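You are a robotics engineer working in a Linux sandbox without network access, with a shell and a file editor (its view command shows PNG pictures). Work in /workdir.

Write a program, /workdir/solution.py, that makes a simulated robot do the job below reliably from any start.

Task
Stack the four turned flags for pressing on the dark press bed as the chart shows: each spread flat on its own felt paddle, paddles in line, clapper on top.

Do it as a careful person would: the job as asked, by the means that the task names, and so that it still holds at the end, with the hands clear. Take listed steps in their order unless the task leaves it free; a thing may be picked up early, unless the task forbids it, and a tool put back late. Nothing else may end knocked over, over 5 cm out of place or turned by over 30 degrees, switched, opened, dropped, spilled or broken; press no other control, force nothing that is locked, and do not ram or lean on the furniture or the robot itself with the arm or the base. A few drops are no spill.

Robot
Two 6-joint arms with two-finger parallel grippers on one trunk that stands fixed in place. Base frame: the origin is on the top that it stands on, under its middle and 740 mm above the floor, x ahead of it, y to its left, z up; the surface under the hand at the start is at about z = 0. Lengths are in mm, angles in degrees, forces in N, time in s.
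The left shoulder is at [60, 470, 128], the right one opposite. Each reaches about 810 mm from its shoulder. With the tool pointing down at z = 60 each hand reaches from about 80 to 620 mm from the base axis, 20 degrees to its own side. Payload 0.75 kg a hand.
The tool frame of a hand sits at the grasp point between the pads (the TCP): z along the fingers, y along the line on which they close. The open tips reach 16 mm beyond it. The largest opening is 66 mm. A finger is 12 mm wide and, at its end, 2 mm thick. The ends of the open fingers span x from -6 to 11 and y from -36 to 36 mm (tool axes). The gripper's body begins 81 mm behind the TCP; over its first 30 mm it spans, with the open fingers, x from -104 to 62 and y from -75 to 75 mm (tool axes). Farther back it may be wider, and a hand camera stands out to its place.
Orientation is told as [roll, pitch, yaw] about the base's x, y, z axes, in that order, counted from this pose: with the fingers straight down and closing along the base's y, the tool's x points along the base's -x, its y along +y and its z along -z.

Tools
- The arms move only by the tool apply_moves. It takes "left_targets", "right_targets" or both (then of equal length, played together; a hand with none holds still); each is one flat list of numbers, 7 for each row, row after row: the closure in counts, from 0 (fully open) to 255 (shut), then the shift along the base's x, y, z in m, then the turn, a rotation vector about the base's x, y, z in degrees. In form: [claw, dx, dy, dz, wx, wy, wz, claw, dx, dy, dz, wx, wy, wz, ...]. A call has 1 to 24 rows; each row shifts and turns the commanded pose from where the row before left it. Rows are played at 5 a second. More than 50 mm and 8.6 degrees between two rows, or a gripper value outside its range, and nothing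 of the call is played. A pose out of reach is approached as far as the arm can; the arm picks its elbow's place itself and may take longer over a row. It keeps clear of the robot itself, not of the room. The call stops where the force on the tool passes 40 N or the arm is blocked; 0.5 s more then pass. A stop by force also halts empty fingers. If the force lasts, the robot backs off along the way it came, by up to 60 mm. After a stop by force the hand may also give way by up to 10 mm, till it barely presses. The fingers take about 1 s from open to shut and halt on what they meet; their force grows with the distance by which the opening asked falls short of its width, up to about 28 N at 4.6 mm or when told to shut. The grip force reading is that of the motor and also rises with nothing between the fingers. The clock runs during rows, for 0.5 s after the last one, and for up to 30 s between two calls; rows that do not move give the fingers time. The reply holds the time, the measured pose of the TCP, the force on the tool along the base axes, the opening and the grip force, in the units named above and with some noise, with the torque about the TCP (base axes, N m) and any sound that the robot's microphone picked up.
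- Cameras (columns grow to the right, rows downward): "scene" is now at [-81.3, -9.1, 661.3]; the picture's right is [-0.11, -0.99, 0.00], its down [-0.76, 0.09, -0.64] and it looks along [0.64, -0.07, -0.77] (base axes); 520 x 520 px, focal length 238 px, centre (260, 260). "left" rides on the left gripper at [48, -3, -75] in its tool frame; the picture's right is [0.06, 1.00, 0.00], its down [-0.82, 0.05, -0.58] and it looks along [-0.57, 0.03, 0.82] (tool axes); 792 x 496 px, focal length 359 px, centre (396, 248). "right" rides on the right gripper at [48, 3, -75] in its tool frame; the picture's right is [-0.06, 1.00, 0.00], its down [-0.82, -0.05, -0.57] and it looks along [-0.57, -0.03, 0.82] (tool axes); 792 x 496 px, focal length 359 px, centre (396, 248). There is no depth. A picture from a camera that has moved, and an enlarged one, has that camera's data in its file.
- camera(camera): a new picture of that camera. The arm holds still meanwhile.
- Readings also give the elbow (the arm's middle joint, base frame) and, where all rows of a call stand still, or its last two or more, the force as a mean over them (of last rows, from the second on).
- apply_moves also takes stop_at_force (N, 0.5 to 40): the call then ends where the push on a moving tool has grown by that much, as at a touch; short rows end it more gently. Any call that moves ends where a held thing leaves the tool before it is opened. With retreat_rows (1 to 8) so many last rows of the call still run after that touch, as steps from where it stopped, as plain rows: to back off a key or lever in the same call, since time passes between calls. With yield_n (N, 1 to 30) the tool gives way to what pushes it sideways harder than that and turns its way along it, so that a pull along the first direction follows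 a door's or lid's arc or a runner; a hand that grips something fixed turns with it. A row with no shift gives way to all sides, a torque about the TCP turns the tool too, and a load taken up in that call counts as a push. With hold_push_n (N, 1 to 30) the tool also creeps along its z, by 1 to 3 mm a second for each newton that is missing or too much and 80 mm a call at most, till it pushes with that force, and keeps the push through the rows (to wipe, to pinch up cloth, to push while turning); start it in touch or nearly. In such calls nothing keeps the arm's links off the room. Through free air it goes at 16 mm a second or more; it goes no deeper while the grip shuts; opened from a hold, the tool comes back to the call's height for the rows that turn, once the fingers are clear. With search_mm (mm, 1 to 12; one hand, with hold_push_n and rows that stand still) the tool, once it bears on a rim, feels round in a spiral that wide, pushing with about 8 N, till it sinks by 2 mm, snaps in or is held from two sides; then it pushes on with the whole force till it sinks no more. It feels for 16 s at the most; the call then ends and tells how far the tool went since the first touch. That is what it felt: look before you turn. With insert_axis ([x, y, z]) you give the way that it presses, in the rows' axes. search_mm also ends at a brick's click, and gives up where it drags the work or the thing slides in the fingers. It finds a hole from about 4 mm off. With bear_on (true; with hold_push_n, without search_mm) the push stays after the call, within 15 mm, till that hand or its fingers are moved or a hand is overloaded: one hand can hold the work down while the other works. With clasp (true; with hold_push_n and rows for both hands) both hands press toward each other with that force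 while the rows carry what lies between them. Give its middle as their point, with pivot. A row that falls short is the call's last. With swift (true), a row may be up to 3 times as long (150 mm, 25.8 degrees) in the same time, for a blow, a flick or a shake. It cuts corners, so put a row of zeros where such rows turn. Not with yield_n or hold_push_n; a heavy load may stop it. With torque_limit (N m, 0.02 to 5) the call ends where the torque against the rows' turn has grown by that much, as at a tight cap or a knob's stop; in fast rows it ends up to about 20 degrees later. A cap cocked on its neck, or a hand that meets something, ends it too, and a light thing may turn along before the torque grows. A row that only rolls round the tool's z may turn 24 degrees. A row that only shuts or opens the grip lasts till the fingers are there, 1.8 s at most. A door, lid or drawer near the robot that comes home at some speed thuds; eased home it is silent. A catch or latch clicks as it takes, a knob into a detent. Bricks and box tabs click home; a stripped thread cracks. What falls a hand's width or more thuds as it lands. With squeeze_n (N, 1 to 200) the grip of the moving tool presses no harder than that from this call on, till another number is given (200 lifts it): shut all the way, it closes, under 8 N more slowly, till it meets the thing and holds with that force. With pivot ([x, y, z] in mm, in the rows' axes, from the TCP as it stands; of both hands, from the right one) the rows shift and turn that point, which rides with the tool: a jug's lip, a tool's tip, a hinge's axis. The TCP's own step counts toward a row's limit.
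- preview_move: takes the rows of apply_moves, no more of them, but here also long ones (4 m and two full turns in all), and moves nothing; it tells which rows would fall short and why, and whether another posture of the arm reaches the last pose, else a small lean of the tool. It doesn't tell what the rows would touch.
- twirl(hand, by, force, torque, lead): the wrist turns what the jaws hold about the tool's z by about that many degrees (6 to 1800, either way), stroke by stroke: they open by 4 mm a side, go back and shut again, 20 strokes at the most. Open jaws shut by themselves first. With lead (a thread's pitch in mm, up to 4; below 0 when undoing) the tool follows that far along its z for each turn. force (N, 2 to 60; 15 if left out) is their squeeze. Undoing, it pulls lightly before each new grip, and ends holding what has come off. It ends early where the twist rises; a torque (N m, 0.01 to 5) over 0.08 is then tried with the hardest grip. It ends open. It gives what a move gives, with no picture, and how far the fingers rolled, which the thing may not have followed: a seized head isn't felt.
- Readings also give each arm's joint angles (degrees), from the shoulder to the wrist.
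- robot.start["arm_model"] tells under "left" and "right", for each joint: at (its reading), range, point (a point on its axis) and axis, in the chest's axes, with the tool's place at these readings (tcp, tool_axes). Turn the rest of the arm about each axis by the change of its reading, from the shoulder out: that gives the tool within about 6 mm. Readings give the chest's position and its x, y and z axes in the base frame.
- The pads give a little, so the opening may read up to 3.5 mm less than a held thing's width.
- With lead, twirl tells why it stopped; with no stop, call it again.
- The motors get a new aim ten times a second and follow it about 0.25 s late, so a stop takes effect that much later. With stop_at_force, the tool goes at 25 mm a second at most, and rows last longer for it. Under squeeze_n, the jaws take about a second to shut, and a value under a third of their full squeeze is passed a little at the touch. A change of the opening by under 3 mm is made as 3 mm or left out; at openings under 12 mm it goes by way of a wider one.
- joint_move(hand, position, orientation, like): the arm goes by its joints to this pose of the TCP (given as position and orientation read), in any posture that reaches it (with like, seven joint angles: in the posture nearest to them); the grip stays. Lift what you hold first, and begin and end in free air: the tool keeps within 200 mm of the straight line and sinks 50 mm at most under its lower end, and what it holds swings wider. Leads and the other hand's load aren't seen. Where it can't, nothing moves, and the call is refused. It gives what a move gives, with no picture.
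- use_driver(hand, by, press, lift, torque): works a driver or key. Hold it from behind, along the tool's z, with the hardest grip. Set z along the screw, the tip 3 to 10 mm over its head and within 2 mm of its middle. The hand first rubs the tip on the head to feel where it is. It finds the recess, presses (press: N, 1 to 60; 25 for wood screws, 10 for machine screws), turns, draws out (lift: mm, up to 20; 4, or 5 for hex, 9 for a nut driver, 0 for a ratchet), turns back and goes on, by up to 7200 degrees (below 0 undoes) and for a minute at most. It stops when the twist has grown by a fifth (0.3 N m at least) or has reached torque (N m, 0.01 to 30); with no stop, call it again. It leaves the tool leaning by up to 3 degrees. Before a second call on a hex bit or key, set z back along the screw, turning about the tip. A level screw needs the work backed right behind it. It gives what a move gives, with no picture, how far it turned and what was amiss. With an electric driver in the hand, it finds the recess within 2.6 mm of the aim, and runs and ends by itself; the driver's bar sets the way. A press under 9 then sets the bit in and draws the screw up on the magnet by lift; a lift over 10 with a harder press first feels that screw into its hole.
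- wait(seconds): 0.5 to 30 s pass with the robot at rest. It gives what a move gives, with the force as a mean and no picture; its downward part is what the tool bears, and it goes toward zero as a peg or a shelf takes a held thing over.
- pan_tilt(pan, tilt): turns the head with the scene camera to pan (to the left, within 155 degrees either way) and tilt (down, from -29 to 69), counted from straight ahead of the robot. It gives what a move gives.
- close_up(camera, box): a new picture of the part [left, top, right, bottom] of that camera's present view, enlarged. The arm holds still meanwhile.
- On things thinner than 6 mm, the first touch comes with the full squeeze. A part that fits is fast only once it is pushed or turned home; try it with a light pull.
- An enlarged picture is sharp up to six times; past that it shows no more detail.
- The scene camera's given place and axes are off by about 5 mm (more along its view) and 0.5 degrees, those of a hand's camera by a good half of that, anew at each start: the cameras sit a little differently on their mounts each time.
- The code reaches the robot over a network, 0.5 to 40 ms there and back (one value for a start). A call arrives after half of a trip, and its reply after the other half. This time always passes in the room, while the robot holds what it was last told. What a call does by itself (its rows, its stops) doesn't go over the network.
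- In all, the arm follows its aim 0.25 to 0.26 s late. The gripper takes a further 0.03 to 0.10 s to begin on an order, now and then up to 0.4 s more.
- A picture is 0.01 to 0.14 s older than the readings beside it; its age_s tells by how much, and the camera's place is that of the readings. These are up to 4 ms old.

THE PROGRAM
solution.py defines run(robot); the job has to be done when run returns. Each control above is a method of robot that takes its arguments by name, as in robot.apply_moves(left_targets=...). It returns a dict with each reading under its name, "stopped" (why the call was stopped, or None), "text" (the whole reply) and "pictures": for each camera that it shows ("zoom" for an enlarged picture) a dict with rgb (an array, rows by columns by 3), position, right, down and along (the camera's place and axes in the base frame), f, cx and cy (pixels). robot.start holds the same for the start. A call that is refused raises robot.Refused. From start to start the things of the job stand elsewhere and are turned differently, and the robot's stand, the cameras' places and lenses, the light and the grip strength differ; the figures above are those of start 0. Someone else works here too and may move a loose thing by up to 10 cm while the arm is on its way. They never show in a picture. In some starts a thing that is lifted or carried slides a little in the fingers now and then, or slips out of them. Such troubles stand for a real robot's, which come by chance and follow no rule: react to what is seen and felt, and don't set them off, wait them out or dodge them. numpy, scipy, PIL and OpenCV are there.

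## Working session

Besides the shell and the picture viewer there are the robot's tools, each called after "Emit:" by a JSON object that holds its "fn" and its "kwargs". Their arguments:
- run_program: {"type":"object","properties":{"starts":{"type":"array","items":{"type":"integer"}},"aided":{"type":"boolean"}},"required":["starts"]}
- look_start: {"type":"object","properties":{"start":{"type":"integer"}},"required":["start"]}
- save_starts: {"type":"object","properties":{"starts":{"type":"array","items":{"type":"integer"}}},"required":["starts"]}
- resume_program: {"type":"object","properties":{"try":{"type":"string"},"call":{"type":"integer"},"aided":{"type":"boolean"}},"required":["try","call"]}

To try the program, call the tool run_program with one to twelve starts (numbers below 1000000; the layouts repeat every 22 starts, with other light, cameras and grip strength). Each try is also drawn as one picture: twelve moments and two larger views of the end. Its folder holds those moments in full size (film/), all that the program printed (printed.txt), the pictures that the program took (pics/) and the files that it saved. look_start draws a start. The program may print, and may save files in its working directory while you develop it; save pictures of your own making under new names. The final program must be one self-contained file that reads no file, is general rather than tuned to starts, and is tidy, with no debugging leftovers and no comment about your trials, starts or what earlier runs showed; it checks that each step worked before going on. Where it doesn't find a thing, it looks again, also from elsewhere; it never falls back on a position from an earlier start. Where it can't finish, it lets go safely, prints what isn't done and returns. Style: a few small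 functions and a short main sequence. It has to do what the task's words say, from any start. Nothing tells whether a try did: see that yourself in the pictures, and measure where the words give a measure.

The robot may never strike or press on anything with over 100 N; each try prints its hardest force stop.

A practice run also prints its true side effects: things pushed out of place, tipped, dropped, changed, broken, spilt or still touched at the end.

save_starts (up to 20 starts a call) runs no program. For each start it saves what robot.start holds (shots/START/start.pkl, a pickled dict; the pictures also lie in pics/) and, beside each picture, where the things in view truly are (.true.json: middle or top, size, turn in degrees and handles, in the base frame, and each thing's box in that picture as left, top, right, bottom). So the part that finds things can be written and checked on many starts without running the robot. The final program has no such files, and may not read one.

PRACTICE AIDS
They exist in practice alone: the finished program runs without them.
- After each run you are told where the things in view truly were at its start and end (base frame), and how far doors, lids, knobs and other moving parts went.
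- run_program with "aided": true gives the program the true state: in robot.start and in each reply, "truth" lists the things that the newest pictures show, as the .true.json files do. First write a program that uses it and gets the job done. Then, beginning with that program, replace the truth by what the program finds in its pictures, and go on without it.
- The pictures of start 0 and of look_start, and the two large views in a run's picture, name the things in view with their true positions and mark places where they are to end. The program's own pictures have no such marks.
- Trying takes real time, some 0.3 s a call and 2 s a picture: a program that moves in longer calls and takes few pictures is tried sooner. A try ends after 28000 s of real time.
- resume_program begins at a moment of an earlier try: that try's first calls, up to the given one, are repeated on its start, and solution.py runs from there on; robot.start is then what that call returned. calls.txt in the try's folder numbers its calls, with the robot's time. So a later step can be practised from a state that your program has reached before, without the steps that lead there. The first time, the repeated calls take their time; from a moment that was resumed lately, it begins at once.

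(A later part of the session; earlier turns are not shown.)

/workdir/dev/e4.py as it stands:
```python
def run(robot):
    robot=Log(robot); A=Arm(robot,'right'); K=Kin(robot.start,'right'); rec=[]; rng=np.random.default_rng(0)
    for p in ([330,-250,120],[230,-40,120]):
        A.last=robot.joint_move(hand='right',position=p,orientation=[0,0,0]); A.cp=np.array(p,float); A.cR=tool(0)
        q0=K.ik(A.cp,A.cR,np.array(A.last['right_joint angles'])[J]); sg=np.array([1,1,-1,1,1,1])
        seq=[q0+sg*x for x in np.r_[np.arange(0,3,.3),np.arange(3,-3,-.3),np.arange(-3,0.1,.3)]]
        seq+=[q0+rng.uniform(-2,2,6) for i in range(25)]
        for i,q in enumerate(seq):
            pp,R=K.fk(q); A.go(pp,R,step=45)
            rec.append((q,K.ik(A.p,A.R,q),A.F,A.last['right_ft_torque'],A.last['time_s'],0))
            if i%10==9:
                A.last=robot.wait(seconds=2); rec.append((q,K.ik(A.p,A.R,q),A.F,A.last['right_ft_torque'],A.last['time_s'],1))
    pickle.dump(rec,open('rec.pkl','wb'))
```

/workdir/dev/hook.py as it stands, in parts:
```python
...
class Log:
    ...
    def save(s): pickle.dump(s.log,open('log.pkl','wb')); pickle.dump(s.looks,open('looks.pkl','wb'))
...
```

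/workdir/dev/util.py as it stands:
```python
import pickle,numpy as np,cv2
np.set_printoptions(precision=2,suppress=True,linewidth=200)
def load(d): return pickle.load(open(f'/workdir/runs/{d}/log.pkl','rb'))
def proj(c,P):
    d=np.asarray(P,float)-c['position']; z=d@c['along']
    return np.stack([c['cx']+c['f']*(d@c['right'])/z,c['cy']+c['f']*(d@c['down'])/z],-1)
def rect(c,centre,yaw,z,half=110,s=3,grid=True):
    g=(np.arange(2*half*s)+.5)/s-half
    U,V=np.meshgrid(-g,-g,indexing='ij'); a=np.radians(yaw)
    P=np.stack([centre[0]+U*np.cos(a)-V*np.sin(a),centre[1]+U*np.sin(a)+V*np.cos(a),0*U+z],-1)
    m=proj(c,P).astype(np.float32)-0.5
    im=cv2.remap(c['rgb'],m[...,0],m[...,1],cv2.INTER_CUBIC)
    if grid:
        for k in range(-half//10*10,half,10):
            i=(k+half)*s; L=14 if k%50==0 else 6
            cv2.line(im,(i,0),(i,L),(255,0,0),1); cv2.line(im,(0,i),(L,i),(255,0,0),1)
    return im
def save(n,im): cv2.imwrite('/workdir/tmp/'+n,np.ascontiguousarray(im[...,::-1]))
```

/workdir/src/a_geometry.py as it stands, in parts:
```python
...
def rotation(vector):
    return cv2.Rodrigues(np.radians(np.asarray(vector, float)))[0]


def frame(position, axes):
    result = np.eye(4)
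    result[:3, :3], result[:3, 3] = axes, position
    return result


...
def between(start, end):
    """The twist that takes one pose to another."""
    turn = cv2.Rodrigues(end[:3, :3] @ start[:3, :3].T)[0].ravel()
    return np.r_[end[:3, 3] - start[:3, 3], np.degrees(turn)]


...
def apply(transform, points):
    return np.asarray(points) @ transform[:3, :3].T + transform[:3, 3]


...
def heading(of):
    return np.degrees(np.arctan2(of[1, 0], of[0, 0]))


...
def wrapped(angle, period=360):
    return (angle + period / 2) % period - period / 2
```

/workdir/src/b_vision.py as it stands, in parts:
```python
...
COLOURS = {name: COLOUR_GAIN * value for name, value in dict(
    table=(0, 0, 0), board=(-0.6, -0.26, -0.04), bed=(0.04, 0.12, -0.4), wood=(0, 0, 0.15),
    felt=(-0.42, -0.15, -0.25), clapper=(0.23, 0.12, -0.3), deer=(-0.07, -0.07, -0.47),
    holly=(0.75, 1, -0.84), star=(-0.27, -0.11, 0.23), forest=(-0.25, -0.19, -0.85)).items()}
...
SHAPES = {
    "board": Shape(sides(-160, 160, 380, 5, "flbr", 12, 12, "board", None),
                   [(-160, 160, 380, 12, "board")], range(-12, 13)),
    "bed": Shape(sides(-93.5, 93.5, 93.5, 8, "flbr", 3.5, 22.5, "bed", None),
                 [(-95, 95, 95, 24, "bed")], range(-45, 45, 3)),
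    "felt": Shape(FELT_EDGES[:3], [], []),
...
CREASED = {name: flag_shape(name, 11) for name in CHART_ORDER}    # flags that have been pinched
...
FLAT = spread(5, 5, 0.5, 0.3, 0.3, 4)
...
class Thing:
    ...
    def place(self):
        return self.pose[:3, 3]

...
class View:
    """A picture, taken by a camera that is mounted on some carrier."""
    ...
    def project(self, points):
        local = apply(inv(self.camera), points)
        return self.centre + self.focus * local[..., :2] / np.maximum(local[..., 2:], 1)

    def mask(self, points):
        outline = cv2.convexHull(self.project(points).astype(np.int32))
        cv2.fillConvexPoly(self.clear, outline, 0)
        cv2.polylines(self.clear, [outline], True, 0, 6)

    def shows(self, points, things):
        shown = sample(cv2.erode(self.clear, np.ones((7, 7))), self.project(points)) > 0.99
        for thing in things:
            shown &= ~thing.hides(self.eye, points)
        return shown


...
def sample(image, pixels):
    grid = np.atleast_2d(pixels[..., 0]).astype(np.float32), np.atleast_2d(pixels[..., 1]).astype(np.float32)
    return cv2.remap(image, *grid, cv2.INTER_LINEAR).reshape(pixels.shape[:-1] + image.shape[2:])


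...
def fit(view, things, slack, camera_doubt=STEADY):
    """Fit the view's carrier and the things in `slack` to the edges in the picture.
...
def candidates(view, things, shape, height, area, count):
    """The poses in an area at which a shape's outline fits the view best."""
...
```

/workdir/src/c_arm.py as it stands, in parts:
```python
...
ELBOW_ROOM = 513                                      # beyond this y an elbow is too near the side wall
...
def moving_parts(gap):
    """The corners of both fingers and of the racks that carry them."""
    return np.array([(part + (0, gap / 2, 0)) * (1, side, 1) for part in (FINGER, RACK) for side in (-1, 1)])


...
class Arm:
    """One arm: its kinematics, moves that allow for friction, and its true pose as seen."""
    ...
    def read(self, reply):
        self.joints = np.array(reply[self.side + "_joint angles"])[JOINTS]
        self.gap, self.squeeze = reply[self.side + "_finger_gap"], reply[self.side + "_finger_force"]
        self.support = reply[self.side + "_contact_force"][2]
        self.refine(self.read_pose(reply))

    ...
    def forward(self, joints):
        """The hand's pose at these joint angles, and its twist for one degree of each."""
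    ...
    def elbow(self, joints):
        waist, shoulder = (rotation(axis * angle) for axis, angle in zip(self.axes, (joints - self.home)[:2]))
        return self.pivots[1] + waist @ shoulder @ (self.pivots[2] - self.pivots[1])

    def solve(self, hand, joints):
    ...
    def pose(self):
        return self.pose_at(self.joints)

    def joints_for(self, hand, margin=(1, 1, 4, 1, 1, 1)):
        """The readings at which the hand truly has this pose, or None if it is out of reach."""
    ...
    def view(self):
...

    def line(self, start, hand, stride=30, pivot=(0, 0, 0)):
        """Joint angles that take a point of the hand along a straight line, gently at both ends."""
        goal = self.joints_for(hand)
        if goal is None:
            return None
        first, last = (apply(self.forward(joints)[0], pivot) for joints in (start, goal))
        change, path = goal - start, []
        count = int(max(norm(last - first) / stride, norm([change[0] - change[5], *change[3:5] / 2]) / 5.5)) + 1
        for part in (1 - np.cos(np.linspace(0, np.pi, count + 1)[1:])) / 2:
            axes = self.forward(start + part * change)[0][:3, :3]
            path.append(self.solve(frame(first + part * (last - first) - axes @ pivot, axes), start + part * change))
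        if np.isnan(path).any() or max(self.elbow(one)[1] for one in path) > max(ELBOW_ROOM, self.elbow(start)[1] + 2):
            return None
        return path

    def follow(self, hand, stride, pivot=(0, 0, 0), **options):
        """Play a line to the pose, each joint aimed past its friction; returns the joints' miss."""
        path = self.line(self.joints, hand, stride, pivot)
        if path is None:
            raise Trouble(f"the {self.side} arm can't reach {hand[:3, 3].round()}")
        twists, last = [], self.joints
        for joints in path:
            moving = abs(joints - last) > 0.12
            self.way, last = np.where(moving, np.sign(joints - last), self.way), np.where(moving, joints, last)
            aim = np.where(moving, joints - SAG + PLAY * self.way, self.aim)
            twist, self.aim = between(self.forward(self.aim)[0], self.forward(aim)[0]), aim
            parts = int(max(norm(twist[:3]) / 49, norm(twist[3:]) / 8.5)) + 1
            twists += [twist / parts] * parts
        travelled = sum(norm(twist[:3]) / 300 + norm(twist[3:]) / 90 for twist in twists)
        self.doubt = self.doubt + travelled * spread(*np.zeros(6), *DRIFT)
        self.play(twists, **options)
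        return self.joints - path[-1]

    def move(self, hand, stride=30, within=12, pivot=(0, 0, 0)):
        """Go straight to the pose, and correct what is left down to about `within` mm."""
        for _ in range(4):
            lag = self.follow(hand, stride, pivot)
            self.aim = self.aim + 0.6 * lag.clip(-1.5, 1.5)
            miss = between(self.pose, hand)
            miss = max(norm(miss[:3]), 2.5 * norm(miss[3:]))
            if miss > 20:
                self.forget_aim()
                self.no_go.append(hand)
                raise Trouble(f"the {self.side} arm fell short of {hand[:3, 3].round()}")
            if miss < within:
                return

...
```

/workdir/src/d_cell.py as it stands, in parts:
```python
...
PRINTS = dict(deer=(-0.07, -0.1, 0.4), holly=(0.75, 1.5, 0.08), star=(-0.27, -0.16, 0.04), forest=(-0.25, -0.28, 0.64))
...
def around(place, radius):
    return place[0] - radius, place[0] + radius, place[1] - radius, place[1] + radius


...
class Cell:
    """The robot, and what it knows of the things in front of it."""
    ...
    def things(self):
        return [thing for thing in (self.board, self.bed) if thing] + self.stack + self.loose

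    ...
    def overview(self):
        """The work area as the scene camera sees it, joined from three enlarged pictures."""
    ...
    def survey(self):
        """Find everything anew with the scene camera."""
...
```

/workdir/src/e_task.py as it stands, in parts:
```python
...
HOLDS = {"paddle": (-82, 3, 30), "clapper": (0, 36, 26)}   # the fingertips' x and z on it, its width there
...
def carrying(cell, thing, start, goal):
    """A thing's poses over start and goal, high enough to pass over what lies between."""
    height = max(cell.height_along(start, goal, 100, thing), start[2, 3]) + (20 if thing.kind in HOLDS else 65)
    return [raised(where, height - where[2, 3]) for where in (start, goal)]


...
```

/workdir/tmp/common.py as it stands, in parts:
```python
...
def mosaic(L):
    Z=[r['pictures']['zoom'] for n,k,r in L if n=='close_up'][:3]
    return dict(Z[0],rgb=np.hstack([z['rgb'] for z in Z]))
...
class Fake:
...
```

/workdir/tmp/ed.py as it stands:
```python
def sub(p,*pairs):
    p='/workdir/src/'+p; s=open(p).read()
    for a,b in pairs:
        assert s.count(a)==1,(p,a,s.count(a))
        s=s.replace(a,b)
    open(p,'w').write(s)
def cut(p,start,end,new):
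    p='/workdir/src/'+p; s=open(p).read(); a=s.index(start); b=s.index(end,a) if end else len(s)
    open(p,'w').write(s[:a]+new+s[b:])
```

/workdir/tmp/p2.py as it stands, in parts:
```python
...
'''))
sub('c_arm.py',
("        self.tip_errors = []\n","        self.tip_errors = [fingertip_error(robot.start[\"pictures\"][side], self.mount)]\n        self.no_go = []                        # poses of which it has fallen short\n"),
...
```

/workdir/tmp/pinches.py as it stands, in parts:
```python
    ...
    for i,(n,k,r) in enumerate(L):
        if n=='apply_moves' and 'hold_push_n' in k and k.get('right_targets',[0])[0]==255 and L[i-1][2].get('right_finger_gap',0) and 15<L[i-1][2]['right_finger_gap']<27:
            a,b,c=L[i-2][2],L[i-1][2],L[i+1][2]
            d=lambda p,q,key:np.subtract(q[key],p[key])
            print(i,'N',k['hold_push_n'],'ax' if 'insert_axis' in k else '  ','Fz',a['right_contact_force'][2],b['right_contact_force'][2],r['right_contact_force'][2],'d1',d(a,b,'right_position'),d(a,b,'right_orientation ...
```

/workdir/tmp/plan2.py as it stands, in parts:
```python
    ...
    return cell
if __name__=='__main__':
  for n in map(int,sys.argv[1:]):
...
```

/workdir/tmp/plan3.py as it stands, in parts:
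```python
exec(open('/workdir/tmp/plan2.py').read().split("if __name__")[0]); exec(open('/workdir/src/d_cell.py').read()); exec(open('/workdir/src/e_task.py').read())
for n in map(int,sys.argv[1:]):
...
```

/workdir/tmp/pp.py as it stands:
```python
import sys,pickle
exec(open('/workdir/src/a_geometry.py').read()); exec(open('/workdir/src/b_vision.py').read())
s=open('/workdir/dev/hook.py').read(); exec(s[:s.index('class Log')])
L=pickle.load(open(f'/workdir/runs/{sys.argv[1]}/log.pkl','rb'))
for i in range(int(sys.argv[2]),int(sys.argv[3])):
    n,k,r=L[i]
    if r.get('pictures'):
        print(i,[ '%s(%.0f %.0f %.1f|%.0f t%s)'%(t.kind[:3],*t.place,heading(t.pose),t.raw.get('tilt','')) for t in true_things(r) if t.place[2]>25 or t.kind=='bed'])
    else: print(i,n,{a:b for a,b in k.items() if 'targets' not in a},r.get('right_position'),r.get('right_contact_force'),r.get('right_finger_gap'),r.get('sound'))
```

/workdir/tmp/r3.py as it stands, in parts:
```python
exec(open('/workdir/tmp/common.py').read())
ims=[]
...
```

View /workdir/tmp/a.png

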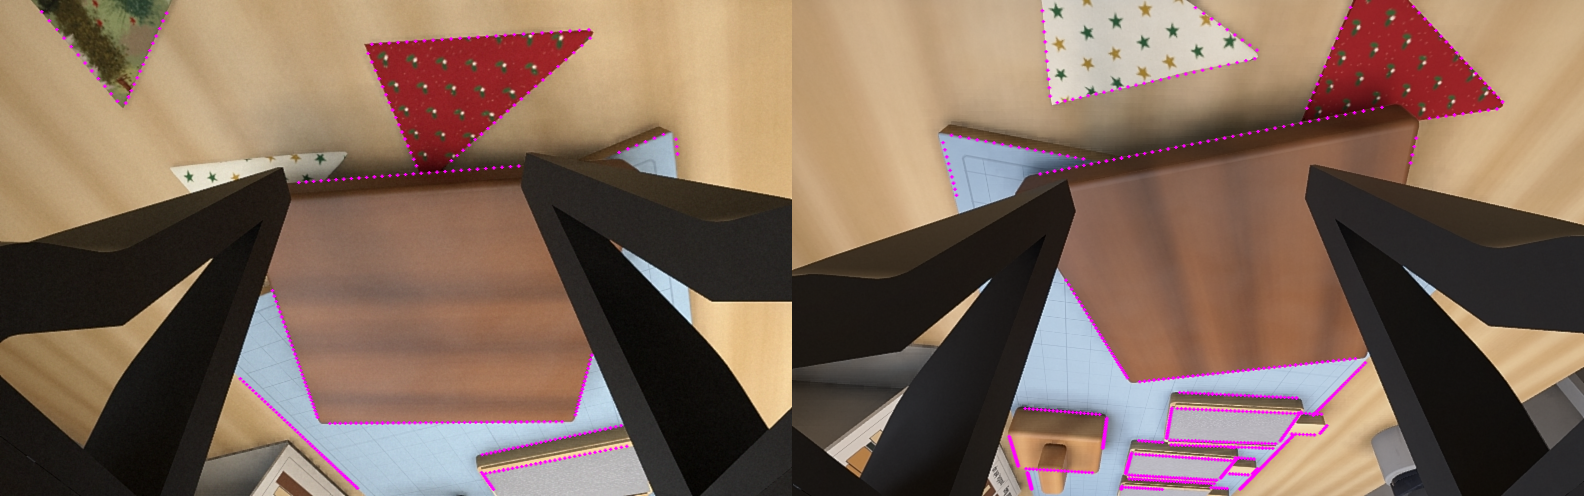

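```bash
cd /workdir && grep -n "DONE\|!!\|xx" runs/037_start17/dev.txt | cut -c1-150; awk '$1>=335' runs/037_start17/dev.txt | grep -v step | cut -c1-250 | head -70
```

```text
30:33 t47 DONE paddle 1
57:55 t78 DONE deer 2
110:106 t140 DONE paddle 3
137:128 t168 DONE holly 4
192:187 t234 DONE paddle 5
221:211 t265 DONE star 6
275:265 t327 DONE paddle 7
303:288 t357 DONE forest 8
316:302 t374   xx move the right arm fell short of [ 332. -215.  158.]
317:302 t374   xx move_rigid the right arm fell short of [ 332. -215.  158.]
318:302 t374   xx add_layer the right arm fell short of [ 332. -215.  158.]
404:397 t482 DONE clapper 9
335 t413     move r (422 44 113|-94 t35.0) n1 [-0.   1.   1.8  0.2 -0.2 -0. ] F [ -8. -10.  -1.]
336 t413     move r (422 44 84|-94 t35.0) n1 [ 0.7  0.8 -0.5  0.3  0.1  0.2] F [1. 1. 3.]
337 t413   look r [ 1.   1.9  1.  -0.1  0.1  0.1] 255/302 clapper 62/68 (424 68 12|86 t0.4) err[-4 3 -0|-0] T0 
339 t416     move r (423 59 63|-94 t35.0) n1 [-0.4  0.2  0.3  0.1 -0.2 -0. ] F [ -9. -10.   0.]
340 t417   hold gap 23.5
342 t420     move r (424 59 160|-94 t35.0) n2 [-0.4 -0.2  7.9  1.  -0.4 -0.1] F [-0. -1. -7.]
343 t420   look r [ 0.1  0.   0.  -0.  -0.   0. ] 246/293 clapper 62/68 (425 67 100|86 t1.1) err[-4 3 -0|-0] T1 
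343 t420   grip change [0. 0. 0. 0. 0. 0.] gap 23.5
347 t435     move r (330 -215 160|-165 t35.0) n4 [ 0.8  1.3 -6.1  0.3  0.4  0.3] F [-1.  0.  1.]
348 t435   look r [ 3.2 -1.1  1.9 -0.3 -0.2 -0.6] 282/344 clapper 62/68 (340 -213 115|15 t0.5) err[-2 4 0|1] T1 
348 t435   grip change [0. 0. 0. 0. 0. 0.] gap 23.5
350 t437     move r (330 -215 154|-165 t35.0) n2 [ 0.6  0.4  0.1  0.1  0.2 -0.1] F [-0.  1.  2.]
351 t437   look r [ 1.8  2.   0.5 -0.2  0.2  0. ] 269/339 clapper 62/68 (340 -212 103|16 t0.3) err[-1 1 2|1] T0 
351 t437   grip change [0. 0. 0. 0. 0. 0.] gap 23.5
353 t439     move r (330 -215 149|-165 t35.0) n2 [-0.8 -0.4  0.5  0.1  0.1 -0.1] F [0. 1. 2.]
363 t447     press (330 -215 124|-165 t34.7) gap 23.5 F [0.2, -0.4, 1.5]
365 t451     move r (297 -225 173|-165 t34.4) n1 [-0.1 -0.2 -3.  -0.2  0.2  0.2] F [ 1.  1. -5.]
367 t452   look r [ 4.6  3.5  9.  -0.3  0.4  0.2] 369/457 clapper 75/84 (341 -210 75|14 t2.9) err[1 4 13|0] T0 
367 t452   seated False [  3.    2.4 -13.2  -0.2  -2.9  -1.2]
367 t452   seated False [  3.    2.4 -13.2  -0.2  -2.9  -1.2]
367 t452 move_rigid right clapper (341 -210 75|14 t2.9) grip (0 0 52|0 t0.0) to (338 -213 88|15 t0.0)
369 t461     move r (334 -211 202|14 t2.9) n2 [-0.1 -0.6  0.3 -0.3  0.  -0. ] F [-5. -4. -3.]
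370 t461   look r [-5.9  0.6  1.2 -0.   0.6  0.2] 312/392 clapper 56/61 (335 -211 74|14 t1.1) err[-5 3 12|0] T0 
371 t462     move r (335 -211 152|14 t0.0) n1 [ 0.1 -0.5 -0.9 -0.2  0.  -0. ] F [1. 1. 2.]
372 t462   look r [-0.1 -1.4 -0.1  0.2  0.1  0. ] 290/366 clapper 43/49 (333 -212 73|15 t1.3) err[-7 2 11|1] T0 
374 t464     move r (333 -212 127|15 t0.0) n1 [-0.9 -0.1  0.1 -0.  -0.  -0.1] F [1. 0. 3.]
375 t466   hold gap 23.5
376 t467     move r (334 -212 158|15 t0.3) n1 [ 0.6  0.1  4.6  0.6 -0.6 -0. ] F [ 0.  0. -8.]
377 t467   look r [ 0.1 -0.3  0.4  0.1 -0.  -0. ] 235/282 clapper 43/49 (332 -214 104|15 t1.0) err[-7 2 13|1] T1 
377 t467   grip change [0. 0. 0. 0. 0. 0.] gap 23.5
378 t468     move r (339 -213 158|15 t0.0) n1 [ 0.   0.8  0.8  0.2 -0.1  0.1] F [-0.  1. -6.]
379 t468   look r [ 0.1 -0.2  0.1  0.  -0.  -0. ] 235/282 clapper 43/49 (338 -214 107|15 t0.1) err[-8 2 12|0] T0 
379 t468   grip change [0. 0. 0. 0. 0. 0.] gap 23.5
381 t469     move r (339 -213 152|15 t0.0) n2 [-0.5 -0.3 -0.6 -0.2 -0.1 -0.1] F [1. 0. 1.]
382 t469   look r [ 0.3 -0.3  0.   0.  -0.   0. ] 235/282 clapper 43/49 (339 -213 103|16 t0.3) err[-7 2 13|1] T1 
382 t469   grip change [0. 0. 0. 0. 0. 0.] gap 23.5
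383 t470     move r (339 -213 147|15 t0.0) n1 [-0.1 -0.3 -0.1  0.1  0.  -0.1] F [1. 1. 1.]
393 t478     press (339 -212 125|16 t0.2) gap 23.5 F [0.3, 1.2, 7.2]
395 t481     move r (339 -213 185|16 t0.3) n1 [-0.1  0.2  0.5  0.2  0.  -0.1] F [-1.  0. -6.]
397 t482   look r [-1.5 -1.7  4.8  0.   0.1  0. ] 304/365 clapper 55/61 (337 -215 80|16 t2.1) err[-9 -0 18|1] T0 
397 t482   seated True [-3.9 -1.9  0.   0.   0.   0.1]
397 t482 DONE clapper 9
398 t484     move r (338 -215 251|16 t0.3) n1 [-0.1 -0.6  0.9 -0.   0.  -0.1] F [ 0.  1. -5.]
399 t486     move r (340 -450 290|0 t0.0) n1 [ 1.6 -0.5 -3.8 -0.1  0.7 -0.1] F [ 1.  1. -6.]
402 t486 survey stack 9 boa(315 104 0|-4 t0.0) bed(332 -214 12|14 t0.0) pad(341 -215 36|14 t0.0) dee(362 -208 47|13 t0.0) pad(341 -212 49|15 t0.0) hol(356 -207 60|16 t0.0) pad(339 -213 62|15 t0.0) sta(358 -203 73|9 t0.0) pad(338 -213 75|15 t0.0) for(
403 t486 END p[-14  91  35   0] p[-36 190  36  12] p[-37 191  49  13] c[-33 195  62  13] deer? holly? star[[50, -40, -21], [59, 22, 20], [-41, -5, 13]] 0.99 forest[[50, -37, 14], [43, 36, 13], [-47, -17, 14]] 1.0
```

View /workdir/runs/037_start17/film.png

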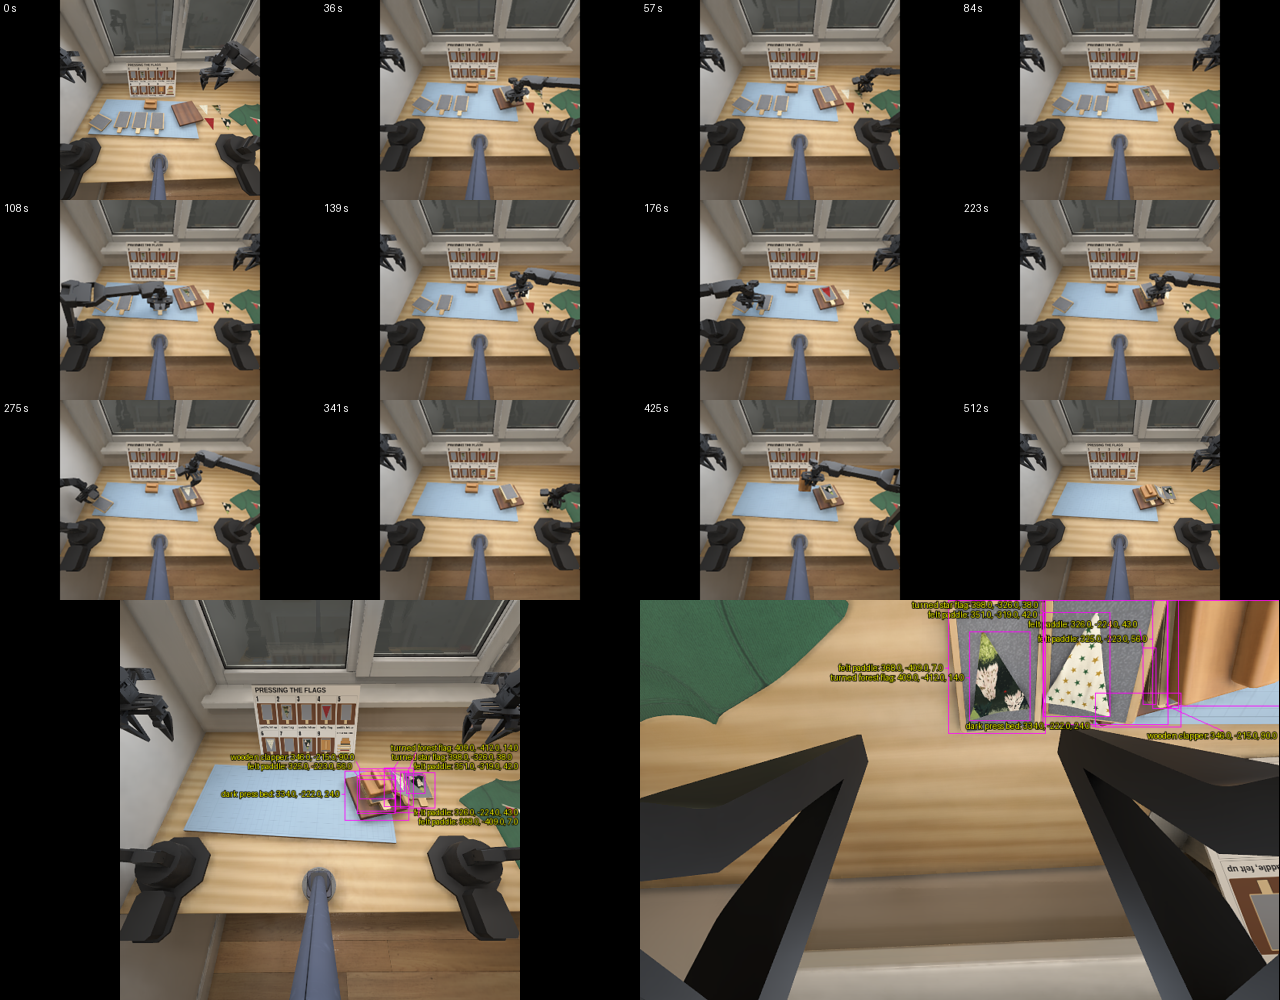

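```bash
cd /workdir && awk '$1>=288 && $1<=335' runs/037_start17/dev.txt | grep -v step | cut -c1-150 | grep -v "grip change" | head -42;  python3 tmp/pp.py 037_start17 341 354 | cut -c1-250; python3 - <<'E'
exec(open('/workdir/tmp/common.py').read())
L=load('037_start17')
for i in (300,301,302,342,344,345,346,347): print(i,len(L[i][1].get('right_targets',[]))//7,L[i][2].get('right_joint angles'),L[i][2].get('right_orientation'),L[i][2].get('text','')[:100].replace('\n',' '))
E
```

```text
288 t357   look r [ 3.3 -0.8 -0.6  0.   0.5 -0.1] 609/662 forest 64/66 (353 -211 86|29 t0.0) err[-4 6 -3|2] T 1.0
288 t357   RES forest [[50, -34, 15], [41, 39, 14], [-45, -17, 14]] 1.0 64/66
288 t357   seated True [ 1.7 -2.4  0.   0.   0.  13.9]
288 t357 DONE forest 8
288 t357 move_rigid right clapper (420 68 12|86 t0.0) grip (-9 0 51|0 t35.0) to (338 -213 88|15 t0.0)
289 t360     move r (417 16 133|86 t35.0) n1 [ 1.5  0.6 -0.9  0.4 -0.2 -0. ] F [-8. -9. -0.]
290 t361     move r (417 16 125|86 t35.0) n1 [-0.  -0.5 -1.4 -0.2  0.1  0.3] F [1. 2. 3.]
291 t361   look r [-0.5 -0.3 -0.5  0.1 -0.1  0.2] 388/432 clapper 54/60 (419 67 12|86 t0.3) err[-5 5 0|0] T0 
292 t362     move r (418 44 113|86 t35.0) n1 [-0.3  2.6  1.2  0.1  0.   0.2] F [ -9. -10.  -2.]
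293 t363     move r (418 44 84|86 t35.0) n1 [-0.5 -0.6 -1.3 -0.  -0.2 -0.1] F [2. 2. 4.]
294 t363   look r [ 1.6 -0.7 -0.2  0.1 -0.   0.1] 375/419 clapper 52/60 (419 68 12|86 t0.2) err[-5 6 -0|0] T0 
296 t365     move r (419 59 63|86 t35.0) n1 [-0.6 -0.3  1.4 -0.1  0.   0. ] F [-8. -9.  1.]
297 t366   hold gap 23.5
300 t370     move r (419 61 158|86 t35.1) n3 [-0.6 -0.2  7.9  0.5 -0.4  0.2] F [ 1.  2. -7.]
301 t370   look r [ 2.  -0.8 -1.   0.   0.1  0. ] 264/308 clapper 52/60 (421 67 99|86 t0.5) err[-5 5 -1|0] T1 
302 t374   xx move the right arm fell short of [ 332. -215.  158.]
302 t374   xx move_rigid the right arm fell short of [ 332. -215.  158.]
302 t374   xx add_layer the right arm fell short of [ 332. -215.  158.]
303 t375     move r (329 -213 198|16 t36.5) n1 [ 0.3  1.   1.7  0.  -0.2 -0. ] F [ 1.  1. -8.]
304 t375   look r [ 1.5 -0.2  0.2  0.1 -0.1 -0.1] 297/341 clapper 52/60 (337 -213 146|15 t1.6) err[-3 4 -2|1] T2 
305 t379     move r (419 61 198|86 t35.0) n1 [-1.9 -0.4  6.5  0.3 -0.3 -0.1] F [-10. -10.  -6.]
306 t379   look r [ 1.5 -0.5 -0.5 -0.   0.2  0. ] 284/328 clapper 52/60 (422 68 141|86 t0.5) err[-4 6 0|0] T1 
309 t385     move r (419 61 76|86 t35.0) n3 [-0.6 -0.3  0.5  0.2  0.4  0.1] F [-10. -11.  -4.]
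310 t385   look r [ 0.2 -0.6 -1.9 -0.1  0.2  0.3] 286/330 clapper 52/60 (422 68 25|86 t0.3) err[-3 5 -0|0] T0 
314 t388     move r (419 61 71|86 t35.0) n4 [-0.3  0.3  0.2 -0.1 -0.2 -0. ] F [-10. -11.  -3.]
321 t395     press (419 63 61|86 t35.6) gap 23.5 F [-1.4, -2.3, -0.8]
323 t397     move r (414 30 110|86 t35.3) n1 [-1.6 -2.5 -1.3  0.1 -0.2 -0.1] F [ 9. 12. -1.]
325 t398   look r [ 1.2 -1.9 -0.7  0.1  0.2  0. ] 380/424 clapper 54/61 (423 68 13|86 t0.1) err[-5 3 1|-0] T0 
326 t400     move r (415 -6 159|86 t35.2) n1 [-1.9 -0.8 -2.3 -0.1  0.1  0.1] F [10. 11.  1.]
328 t405     move r (340 -450 290|0 t0.0) n2 [ 0.7 -0.6 -6.2  0.1  0.8  0. ] F [0. 0. 3.]
331 t405 survey stack 8 boa(315 104 0|-4 t0.0) bed(332 -217 12|14 t0.0) pad(341 -215 36|14 t0.0) dee(362 -208 47|13 t0.0) pad(341 -212 49|15 t0.0) hol
331 t405 move_rigid right clapper (424 70 12|86 t0.0) grip (-9 0 51|180 t35.0) to (338 -213 88|15 t0.0)
332 t411     move r (420 18 133|-94 t35.0) n1 [-0.8  0.3  0.4 -0.1  0.1  0. ] F [ -9. -10.  -0.]
333 t412     move r (420 18 125|-94 t35.0) n1 [ 0.2 -0.1  0.3 -0.  -0.3  0. ] F [1. 2. 4.]
334 t412   look r [ 4.   2.7  0.8 -0.3 -0.   0. ] 279/326 clapper 78/84 (423 68 12|86 t0.4) err[-5 3 0|-0] T0 
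335 t413     move r (422 44 113|-94 t35.0) n1 [-0.   1.   1.8  0.2 -0.2 -0. ] F [ -8. -10.  -1.]
341 apply_moves {} [427.4, 57.1, 144.1] [-1.6, -0.3, -7.7] 23.5 None
342 apply_moves {} [429.0, 57.0, 150.0] [-0.3, -0.8, -6.6] 23.5 None
343 ['pad(343 -220 36.0|14 t0)', 'pad(342 -217 49.0|15 t0)', 'pad(342 -217 62.0|15 t0)', 'pad(341 -217 75.0|15 t0)', 'dee(369 -211 47.7|11 t)', 'hol(360 -211 61.0|15 t)', 'sta(361 -209 74.0|10 t)', 'for(357 -217 88.3|28 t)', 'cla(429 64 100.0|86 t1)'
344 apply_moves {} [363.5, -57.5, 142.5] [8.6, 10.7, -2.7] 23.5 None
345 apply_moves {} [352.9, -172.0, 157.9] [5.9, 8.1, -2.0] 23.5 None
346 apply_moves {} [334.2, -217.3, 172.5] [4.7, 6.2, -1.8] 23.5 None
347 apply_moves {} [333.0, -217.9, 165.3] [-0.6, 0.3, 0.6] 23.5 None
348 ['pad(343 -220 36.0|14 t0)', 'pad(343 -218 49.0|15 t0)', 'pad(368 -318 35.0|2 t35)', 'dee(369 -212 47.7|12 t)', 'hol(362 -217 63.7|14 t)', 'sta(391 -325 38.3|0 t)', 'cla(342 -217 115.0|14 t1)', 'bed(334 -222 12.0|-166 t0)']
349 apply_moves {} [331.5, -216.3, 154.3] [0.5, 0.1, 1.8] 23.5 None
350 apply_moves {} [332.0, -214.6, 152.0] [-0.4, 0.6, 1.8] 23.5 None
351 ['pad(343 -220 36.0|14 t0)', 'pad(343 -218 49.0|15 t0)', 'pad(368 -318 35.0|2 t35)', 'dee(369 -212 47.7|12 t)', 'hol(362 -217 63.7|14 t)', 'sta(391 -325 38.3|0 t)', 'cla(341 -213 101.0|15 t0)', 'bed(334 -222 12.0|-166 t0)']
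352 apply_moves {} [332.5, -214.1, 149.5] [0.2, 1.2, 1.5] 23.5 None
353 apply_moves {} [333.7, -214.4, 146.9] [0.1, 0.7, 1.5] 23.5 None
300 1 [49.6, 43.0, 0.0, 45.8, 20.9, 63.9, -37.3] [1.6, -34.0, 81.7] time_s: 369.9 left_position: [350.5, 450.1, 295.5] left_orientation: [1.7, 0.1, -1.2] left_contact_f
301 0 None None taken
302 18 [55.3, -12.7, 0.0, 121.6, -33.8, 47.0, 61.3] [0.7, -37.3, 11.9] time_s: 374.2 left_position: [350.5, 450.1, 295.5] left_orientation: [1.7, 0.1, -1.2] left_contact_f
342 1 [49.3, 43.7, 0.0, 44.0, 20.7, 65.3, 143.0] [-1.7, 33.6, -98.5] time_s: 419.7 left_position: [350.6, 449.8, 295.0] left_orientation: [1.7, 0.2, -1.3] left_contact_f
344 24 [53.2, 16.1, 0.0, 88.3, 1.6, 51.6, 46.9] [19.0, -14.9, 3.0] time_s: 425.3 left_position: [350.6, 449.8, 295.0] left_orientation: [1.7, 0.2, -1.3] left_contact_f
345 24 [52.7, -1.9, 0.0, 110.7, -20.7, 48.3, -50.1] [-28.8, 1.9, 113.1] time_s: 430.6 left_position: [350.6, 449.8, 295.0] left_orientation: [1.7, 0.2, -1.3] left_contact_f
346 17 [55.0, -12.5, 0.0, 122.3, -33.5, 46.5, -118.0] [-1.2, 36.7, -169.1] time_s: 434.6 left_position: [350.6, 449.8, 295.0] left_orientation: [1.7, 0.2, -1.3] left_contact_f
347 1 [54.6, -12.3, 0.0, 123.1, -32.6, 45.2, -118.8] [-1.6, 35.9, -168.7] time_s: 435.3 left_position: [350.6, 449.8, 295.0] left_orientation: [1.7, 0.2, -1.3] left_contact_f
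```

```bash
cd /workdir && python3 - <<'E'
exec(open('tmp/ed.py').read())
cut('c_arm.py','    def line(self','    def follow(self','''    def line(self, start, hand, stride=30, pivot=(0, 0, 0)):
        """Joint angles that take a point of the hand along a straight line, gently at both ends.

        The hand turns about the vertical, so that a level load stays level.
        """
        goal = self.joints_for(hand)
        if goal is None:
            return None
        first, last = (self.forward(joints)[0] @ pose(*pivot) for joints in (start, goal))
        by_joints = self.axes[0, 2] * ((goal - start)[0] - (goal - start)[5])
        turn = by_joints + wrapped(heading(last) - heading(first) - by_joints)
        shift, lean = np.split(between(first, frame(last[:3, 3], rotation((0, 0, -turn)) @ last[:3, :3])), 2)
        count, path = int(max(norm(shift) / stride, norm([turn, *lean / 2]) / 5.5)) + 1, [start]
        for part in (1 - np.cos(np.linspace(0, np.pi, count + 1)[1:])) / 2:
            axes = rotation((0, 0, part * turn)) @ rotation(part * lean) @ first[:3, :3]
            path.append(self.solve(frame(first[:3, 3] + part * shift - axes @ pivot, axes), path[-1]))
            inside = (path[-1] > self.limits[:, 0] - 1) & (path[-1] < self.limits[:, 1] + 1)
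            if not inside.all() or self.elbow(path[-1])[1] > max(ELBOW_ROOM, self.elbow(start)[1] + 2):
                return None
        return path[1:]

''')
sub('c_arm.py',('''        for _ in range(4):
            lag = self.follow(hand, stride, pivot)''','''        for bearable in (35, 20, 20, 20):
            lag = self.follow(hand, stride, pivot)'''),('if miss > 20:','if miss > bearable:'))
sub('e_task.py',('(20 if thing.kind in HOLDS else 65)','(28 if thing.kind in HOLDS else 65)'))
E
grep -n "def solve" -A9 src/c_arm.py | head -12; cat tmp/plan3.py; python3 - <<'E'
exec(open('/workdir/tmp/common.py').read())
L=load('037_start17'); a=Arm(Fake(L),'right'); print(a.limits.T)
# how far above the aim was the hand at call 302, and what were the aims before
for i in (296,298,299,300,302): print(i,L[i][2]['right_position'],np.array(L[i][1]['right_targets']).reshape(-1,7)[:,1:4].sum(0)*1000)
E
```

```text
92:    def solve(self, hand, joints):
93-        for _ in range(15):
94-            now, jacobian = self.forward(joints)
95-            step = np.linalg.lstsq(jacobian, between(now, hand), rcond=None)[0]
96-            joints = joints + np.clip(step, -25, 25)
97-            if abs(step).max() < 0.01:
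98-                return joints
99-        return np.full(6, np.nan)
100-
101-    def pose_at(self, joints):
exec(open('/workdir/tmp/plan2.py').read().split("if __name__")[0]); exec(open('/workdir/src/d_cell.py').read()); exec(open('/workdir/src/e_task.py').read())
for n in map(int,sys.argv[1:]):
    cell=shot_cell(n); print(n,end=': ')
    for kind in LAYERS:
        K=[t for t in cell.loose if t.kind==kind]
        if not K: print('no',kind,end='; '); continue
        t=min(K,key=lambda t:norm(t.place-cell.bed.place)); t0=time.time(); s=''
        for i in range(4):
            goals=seats(cell,kind); plan=plan_move(cell,t,goals)
            if not plan:
                try: a,g,goal=plan_slide(cell,t)
                except Trouble as e: s+=str(e); t.pose=goals[0]; break
                s+='SLIDE-%s-%s%s'%(kind,a.side[0],(goal-t.pose)[:2,3].round()); t.pose=goal; continue
            a,g,goal=plan
            if kind not in PRINTS: s+='%s%s%.0f'%(a.side[0],'' if g[0,0]>0 else '*',tilt(g))+('>' if goal[2,3]<20 else '')
            t.pose=goal
            if misfit(cell,t).max()<1: break
        cell.loose.remove(t); cell.stack.append(t); print(s,'%.0fs'%(time.time()-t0) if time.time()-t0>4 else '',end='')
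    print(flush=True)
[[-175. -104.    2. -175. -105. -175.]
 [ 175.   70.  178.  175.  126.  175.]]
296 [425.7, 56.1, 59.9] [  3.3  16.4 -16.8]
298 [425.8, 59.2, 140.2] [ -0.8  -1.5 112.7]
299 [426.3, 58.5, 142.9] [-0.7 -1.5  2. ]
300 [426.0, 58.7, 147.7] [-1.6  0.5  8. ]
302 [334.9, -215.4, 177.7] [ -88.1 -276.    -2.2]
```

```bash
cd /workdir && (python3 tmp/plan3.py 0 1 2 3 4 5 6 7 8 9 > tmp/p1.txt & python3 tmp/plan3.py 10 11 12 13 14 15 16 17 18 19 > tmp/p2.txt; wait; cat tmp/p1.txt tmp/p2.txt)
```

```text
0: r0  r12 no hand can get at the holly l0>r0 SLIDE-star-r[ 11. -41.] l12>r0  r*12 
1: r*0  l0>r0 SLIDE-holly-r[-21. -36.] l0>r0 no star; l12>r0  l0>r0 
2: r*0  r0  l0>r0  l35>r0  r24 
3: r0  r24  l0>r0  l0>r0  l0>r0 
4: r0  r0  l0>r0 SLIDE-star-r[  0. -42.] l0>r0  r0 
5: r0  r0 no hand can get at the holly l0>r0 SLIDE-star-r[-16. -60.] l0>r0  l12>r0 
6: r0  r0  l0>r0 SLIDE-star-r[  0. -52.] l0>r0  r24 
7: r0  r24  l0>r0  l0>r0  l0>r0 
8: r0  r24  l0>r0  l0>r*0 8s r35 
9: r0  r24  l0>r0  l0>r0  r35 
10: r0  r24  l0>r0  l*0>r0  l0>r0 
11: r0  r12  l0>r0  l0>r0  l0>r0 
12: r0  r0  l0>r0  l12>r0  l0>r0 
13: r0  r0 no hand can get at the holly 5sl0>r0 SLIDE-star-r[-31. -54.] l12>r0  l12>r0 
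14: r0  r0  l0>r0  l12>r0  l0>r0 
15: r0  r12 SLIDE-holly-r[  0. -32.] l0>r0  l0>r0  r24 
16: r0  r12 SLIDE-holly-r[ 36. -62.] 11sl0>r0 SLIDE-star-r[-11. -41.] l0>r0  r0 
17: r0  l0>r0  l0>r0  l12>r0  r35 
18: r0  r0 SLIDE-holly-r[ 36. -62.] l0>r0 no hand can get at the star 10sl12>r0  r24 
19: r0  l0>r0 SLIDE-holly-r[ 36. -62.] 11sl0>r0  SLIDE-paddle-l[ 23. -23.]l12>r0  l0>r0 
```

```bash
cd /workdir && cat > tmp/st.py <<'E'
# stray-paddle scores on recorded views
exec(open('/workdir/tmp/common.py').read())
import pickle
def things_of(k):
    return [Thing(a,b,CREASED[a] if a in PRINTS and b[2,3]>30 else None) for a,b,_,_ in k['things']]
def views(r):
    L=load(r); K=pickle.load(open(f'/workdir/runs/{r}/looks.pkl','rb'))
    done=[int(l.split()[0]) for l in open(f'/workdir/runs/{r}/dev.txt') if ' DONE paddle' in l and int(l.split()[-1])>1 or ' DONE clapper' in l]
    for k in K:
        if k['call'] in done:
            P=list(L[k['call']][2]['pictures'].values())[0]; v=View(P,k['carrier'],k['mount'])
            for f in moving_parts(k['gap']): v.mask(apply(k['carrier'],f))
            yield k['call'],v,things_of(k),P['rgb']
    F=Fake(L); c=Cell(F); c.survey(); z=[i for i,(n,_,_) in enumerate(L) if n=='close_up']
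    if z[-1]>K[-1]['call']:
        F.z=[L[i][2] for i in z[-3:]]; v=c.overview(); yield z[-1],v,things_of(K[-1]),mosaic([L[i] for i in z[-3:]])['rgb']
def scores(view,things,M=6):
    paddles=sorted([t for t in things if t.kind=='paddle' and t.place[2]>30],key=lambda t:t.place[2]); out=[]
    if not paddles: return out
    top=max([t for t in things if t.shape.boxes],key=lambda t:t.place[2])
    for back,front,half,height,_ in SHAPES['paddle'].boxes:
        corners=[*product((back-M,front+M),(-half-M,half+M),(0,height))]
        view.mask(np.vstack([apply(p.pose,corners) for p in paddles]))
    for p in paddles:
        if p is top: continue
        others=[t for t in things if t is not p]
        for start in candidates(view,others,p.shape,p.place[2],around(p.place,170),3):
            s=Thing('paddle',start); s.pose=fit(view,others+[s],{s:FLAT})[2][s]
            out.append((int(s.matched),int(s.shown),int(p.place[2]),between(p.pose,s.pose)[[0,1,5]].round().astype(int).tolist(),s))
    return sorted(out,key=lambda o:o[1]-3*o[0])
if __name__=='__main__':
  for r in sys.argv[1:]:
    print(r[2:],end=': ')
    try:
        for call,v,T,rgb in views(r):
            S=scores(v,T); print(call,*(S[0][:4] if S and S[0][0]>=12 else '-'),end=' | ')
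    except Exception as e: print('ERR',repr(e)[:60],end='')
    print(flush=True)
E
R1=$(ls runs | grep -E "^(024|032|034)"); R2=$(ls runs | grep -E "^(035|037)" | grep -v "037_start6\|037_start15\|035_start5\|035_start13")
(python3 tmp/st.py $R1 > tmp/p1.txt & python3 tmp/st.py $R2 > tmp/p2.txt; wait; cat tmp/p1.txt tmp/p2.txt)
```

```text
4_start2: 107 28 54 36 [-103, 19, 130] | 204 29 53 36 [-107, 15, -50] | 289 46 90 36 [-66, -11, 180] | 
4_start3: 81 22 42 35 [-148, -52, 90] | 174 59 156 48 [149, 122, -103] | 358 - | 
4_start5: 96 33 73 35 [75, 75, -89] | 166 21 26 48 [44, -2, 0] | 264 40 88 48 [159, 157, -88] | 345 40 78 74 [77, 22, -90] | 362 41 75 35 [-41, 41, -180] | 
4_start7: ERR IndexError('list index out of range')
2_start0: 116 45 79 33 [87, 51, 65] | 133 37 91 33 [-21, 53, -2] | 
2_start18: 79 29 49 35 [-155, 43, 91] | 186 15 21 48 [53, 140, -90] | 209 40 86 35 [-71, 0, -91] | 
2_start2: 84 28 51 36 [-106, 20, -49] | 154 29 48 36 [-110, 18, -49] | 194 34 82 36 [-37, -38, -180] | 
2_start3: 79 22 41 35 [-148, -52, 90] | 153 32 75 48 [64, 112, 75] | 251 27 50 61 [45, 112, 75] | 337 55 74 48 [96, 110, -105] | 342 41 75 35 [-48, 30, 180] | 
2_start4: 96 60 139 35 [135, 133, -107] | 168 52 133 35 [137, 133, -106] | 264 - | 313 61 110 35 [149, 132, -106] | 318 25 72 74 [145, 168, -116] | 
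2_start7: 87 31 53 36 [-160, -36, 89] | 167 33 36 36 [31, 117, 71] | 271 34 36 36 [34, 115, 72] | 349 71 125 36 [150, 133, -109] | 354 36 77 49 [-21, 42, 0] | 
4_start0: 110 24 42 36 [-155, -36, 89] | 195 65 81 36 [82, 93, -109] | 267 30 42 36 [84, 88, 71] | 357 76 142 75 [172, 114, -108] | 362 46 91 36 [-55, 44, -179] | 
4_start1: 138 34 72 36 [73, 52, 91] | 214 51 94 36 [166, 119, -88] | 314 40 73 36 [-42, 34, -180] | 
4_start18: 130 18 30 35 [-125, -18, -64] | 209 20 38 48 [-145, 36, 90] | 290 19 37 48 [-145, 39, 90] | 373 23 54 35 [-96, 110, 100] | 379 55 85 74 [-87, 18, -91] | 
4_start2: 82 29 49 36 [-110, 25, -50] | 174 30 53 36 [-110, 16, -49] | 305 31 53 36 [-111, 15, -50] | 353 31 48 36 [-64, -34, -140] | 359 57 119 75 [152, 146, -50] | 
5_start1: 161 22 44 35 [-145, 37, -90] | 237 26 46 35 [136, 159, 103] | 330 19 27 61 [132, 151, -76] | 402 25 38 35 [64, 1, 13] | 407 43 78 48 [-37, 53, -180] | 
5_start14: 105 34 54 35 [69, -52, -19] | 182 32 40 35 [72, -53, -19] | 266 29 36 35 [74, -53, -19] | 348 33 73 61 [95, 92, -109] | 353 41 75 35 [-53, 25, -179] | 
5_start16: 96 16 25 35 [35, 32, -86] | 171 43 106 48 [156, 170, -99] | 250 18 24 61 [24, 20, -85] | 299 41 73 48 [-116, 18, -98] | 305 42 76 35 [-46, 37, 179] | 
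5_start19: 135 54 120 35 [72, 111, 57] | 230 60 128 48 [57, 97, -123] | 330 60 107 35 [75, 142, 57] | 407 61 84 61 [78, 152, -121] | 412 55 67 61 [-51, 15, 30] | 
7_start10: 123 25 39 36 [40, -20, 14] | 203 20 28 49 [131, 133, -76] | 303 17 26 62 [143, 130, -76] | 381 22 36 75 [139, 160, 102] | 386 28 85 75 [169, 146, -86] | 
7_start11: 84 20 41 36 [-154, 16, 92] | 161 22 41 49 [-149, 22, 90] | 243 22 41 62 [-149, 26, 90] | 320 42 75 36 [103, 4, -79] | 325 21 34 36 [78, -14, 12] | 
7_start13: 94 35 76 35 [106, 125, -1] | 178 32 59 48 [87, 122, -1] | 253 33 52 48 [88, 123, 0] | 336 34 60 48 [41, 30, -1] | 341 42 76 61 [-58, 50, 179] | 
7_start17: 106 67 169 36 [150, 105, -104] | 187 62 164 36 [156, 107, -104] | 265 27 55 49 [48, 151, 75] | 397 31 47 36 [28, -89, -11] | 402 42 76 62 [-62, 36, 179] | 
7_start5: 101 24 42 36 [-54, -35, -180] | 175 16 17 49 [43, -1, 1] | 251 37 77 62 [140, 152, -90] | 333 41 83 49 [96, 19, -89] | 338 23 46 36 [86, 3, 1] | 
7_start8: 88 39 53 35 [-164, 56, 90] | 168 39 68 48 [147, 118, -79] | 274 25 29 35 [76, 75, 101] | 330 18 32 74 [-40, -1, -81] | 336 43 79 48 [-40, 56, -180] | 
```

```bash
cd /workdir && cat > tmp/st2.py <<'E'
exec(open('/workdir/tmp/st.py').read().split("def scores")[0])
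def beside(view,things,rgb=None,M=7):
    bed=things[1]; paddles=[t for t in things if t.kind=='paddle' and t.place[2]>30 and norm((t.place-bed.place)[:2])<60]
    if not paddles: return None
    for back,front,half,height,_ in SHAPES['paddle'].boxes:
        corners=[*product((back-M,front+M),(-half-M,half+M),(0,height))]
        view.mask(np.vstack([apply(p.pose,corners) for p in paddles]))
    g=np.arange(-86,87,2.); pts=apply(bed.pose,np.dstack([*np.meshgrid(g,g),np.full((len(g),len(g)),24)]))
    shown=view.shows(pts,[t for t in things if t is not bed]); col=sample(view.colours,view.project(pts))
    return shown,col,sample(rgb,view.project(pts))
if __name__=='__main__':
  D={}
  for r in sys.argv[2:]:
    try:
        for call,v,T,rgb in views(r):
            b=beside(v,T,rgb)
            if b is None: continue
            top=max([t for t in T if t.kind=='paddle'],key=lambda t:t.place[2])
            D[r,call]=b
    except IndexError: pass
  pickle.dump(D,open(sys.argv[1],'wb'))
E
R1=$(ls runs | grep -E "^(024|032|034)"); R2=$(ls runs | grep -E "^(035|037)" | grep -v "037_start6\|037_start15\|035_start5\|035_start13")
(python3 tmp/st2.py tmp/d1.pkl $R1 & python3 tmp/st2.py tmp/d2.pkl $R2; wait); cat > tmp/st3.py <<'E'
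exec(open('/workdir/tmp/common.py').read())
import pickle
D={**pickle.load(open('/workdir/tmp/d1.pkl','rb')),**pickle.load(open('/workdir/tmp/d2.pkl','rb'))}; out=[]
for key,(shown,col,rgb) in D.items():
    if shown.sum()<50: continue
    d=col-np.median(col[shown],0); a=[]
    for name in('felt','wood'):
        step=COLOURS[name]-COLOURS['bed']; m=np.uint8(shown&(norm(d-step,axis=2)<norm(d,axis=2))); m=cv2.morphologyEx(m,cv2.MORPH_OPEN,np.ones((3,3))); a.append(int(m.sum()*4))
    im=rgb*shown[...,None]; out.append((sum(a),key,a,int(shown.sum()*4),im))
out.sort(key=lambda o:-o[0]); print(len(D),len(out))
for o in out[:20]: print(o[1:4],end='; ')
ims=[cv2.putText(cv2.resize(o[4].astype(np.uint8),(200,200)),'%s %d'%(o[1][0][1:].replace('start',''),o[1][1]),(2,14),0,.5,(255,255,0),1) for o in out[:18]]
save('a.png',np.vstack([np.hstack(ims[i:i+6]) for i in range(0,18,6)]))
E
python3 tmp/st3.py
```

```text
102 102
(('035_start19', 412), [800, 1384], 5284); (('035_start19', 230), [656, 920], 3668); (('035_start19', 407), [604, 624], 1780); (('035_start19', 330), [400, 512], 2792); (('034_start0', 362), [0, 112], 3624); (('024_start2', 107), [0, 0], 4700); (('024_start2', 204), [0, 0], 3612); (('024_start2', 289), [0, 0], 7228); (('024_start3', 81), [0, 0], 4452); (('024_start3', 174), [0, 0], 3964); (('024_start3', 358), [0, 0], 7580); (('024_start5', 96), [0, 0], 4736); (('024_start5', 166), [0, 0], 3736); (('024_start5', 264), [0, 0], 3256); (('024_start5', 345), [0, 0], 1724); (('024_start5', 362), [0, 0], 4760); (('032_start0', 116), [0, 0], 2564); (('032_start0', 133), [0, 0], 5048); (('032_start18', 79), [0, 0], 4856); (('032_start18', 186), [0, 0], 1648); 
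```

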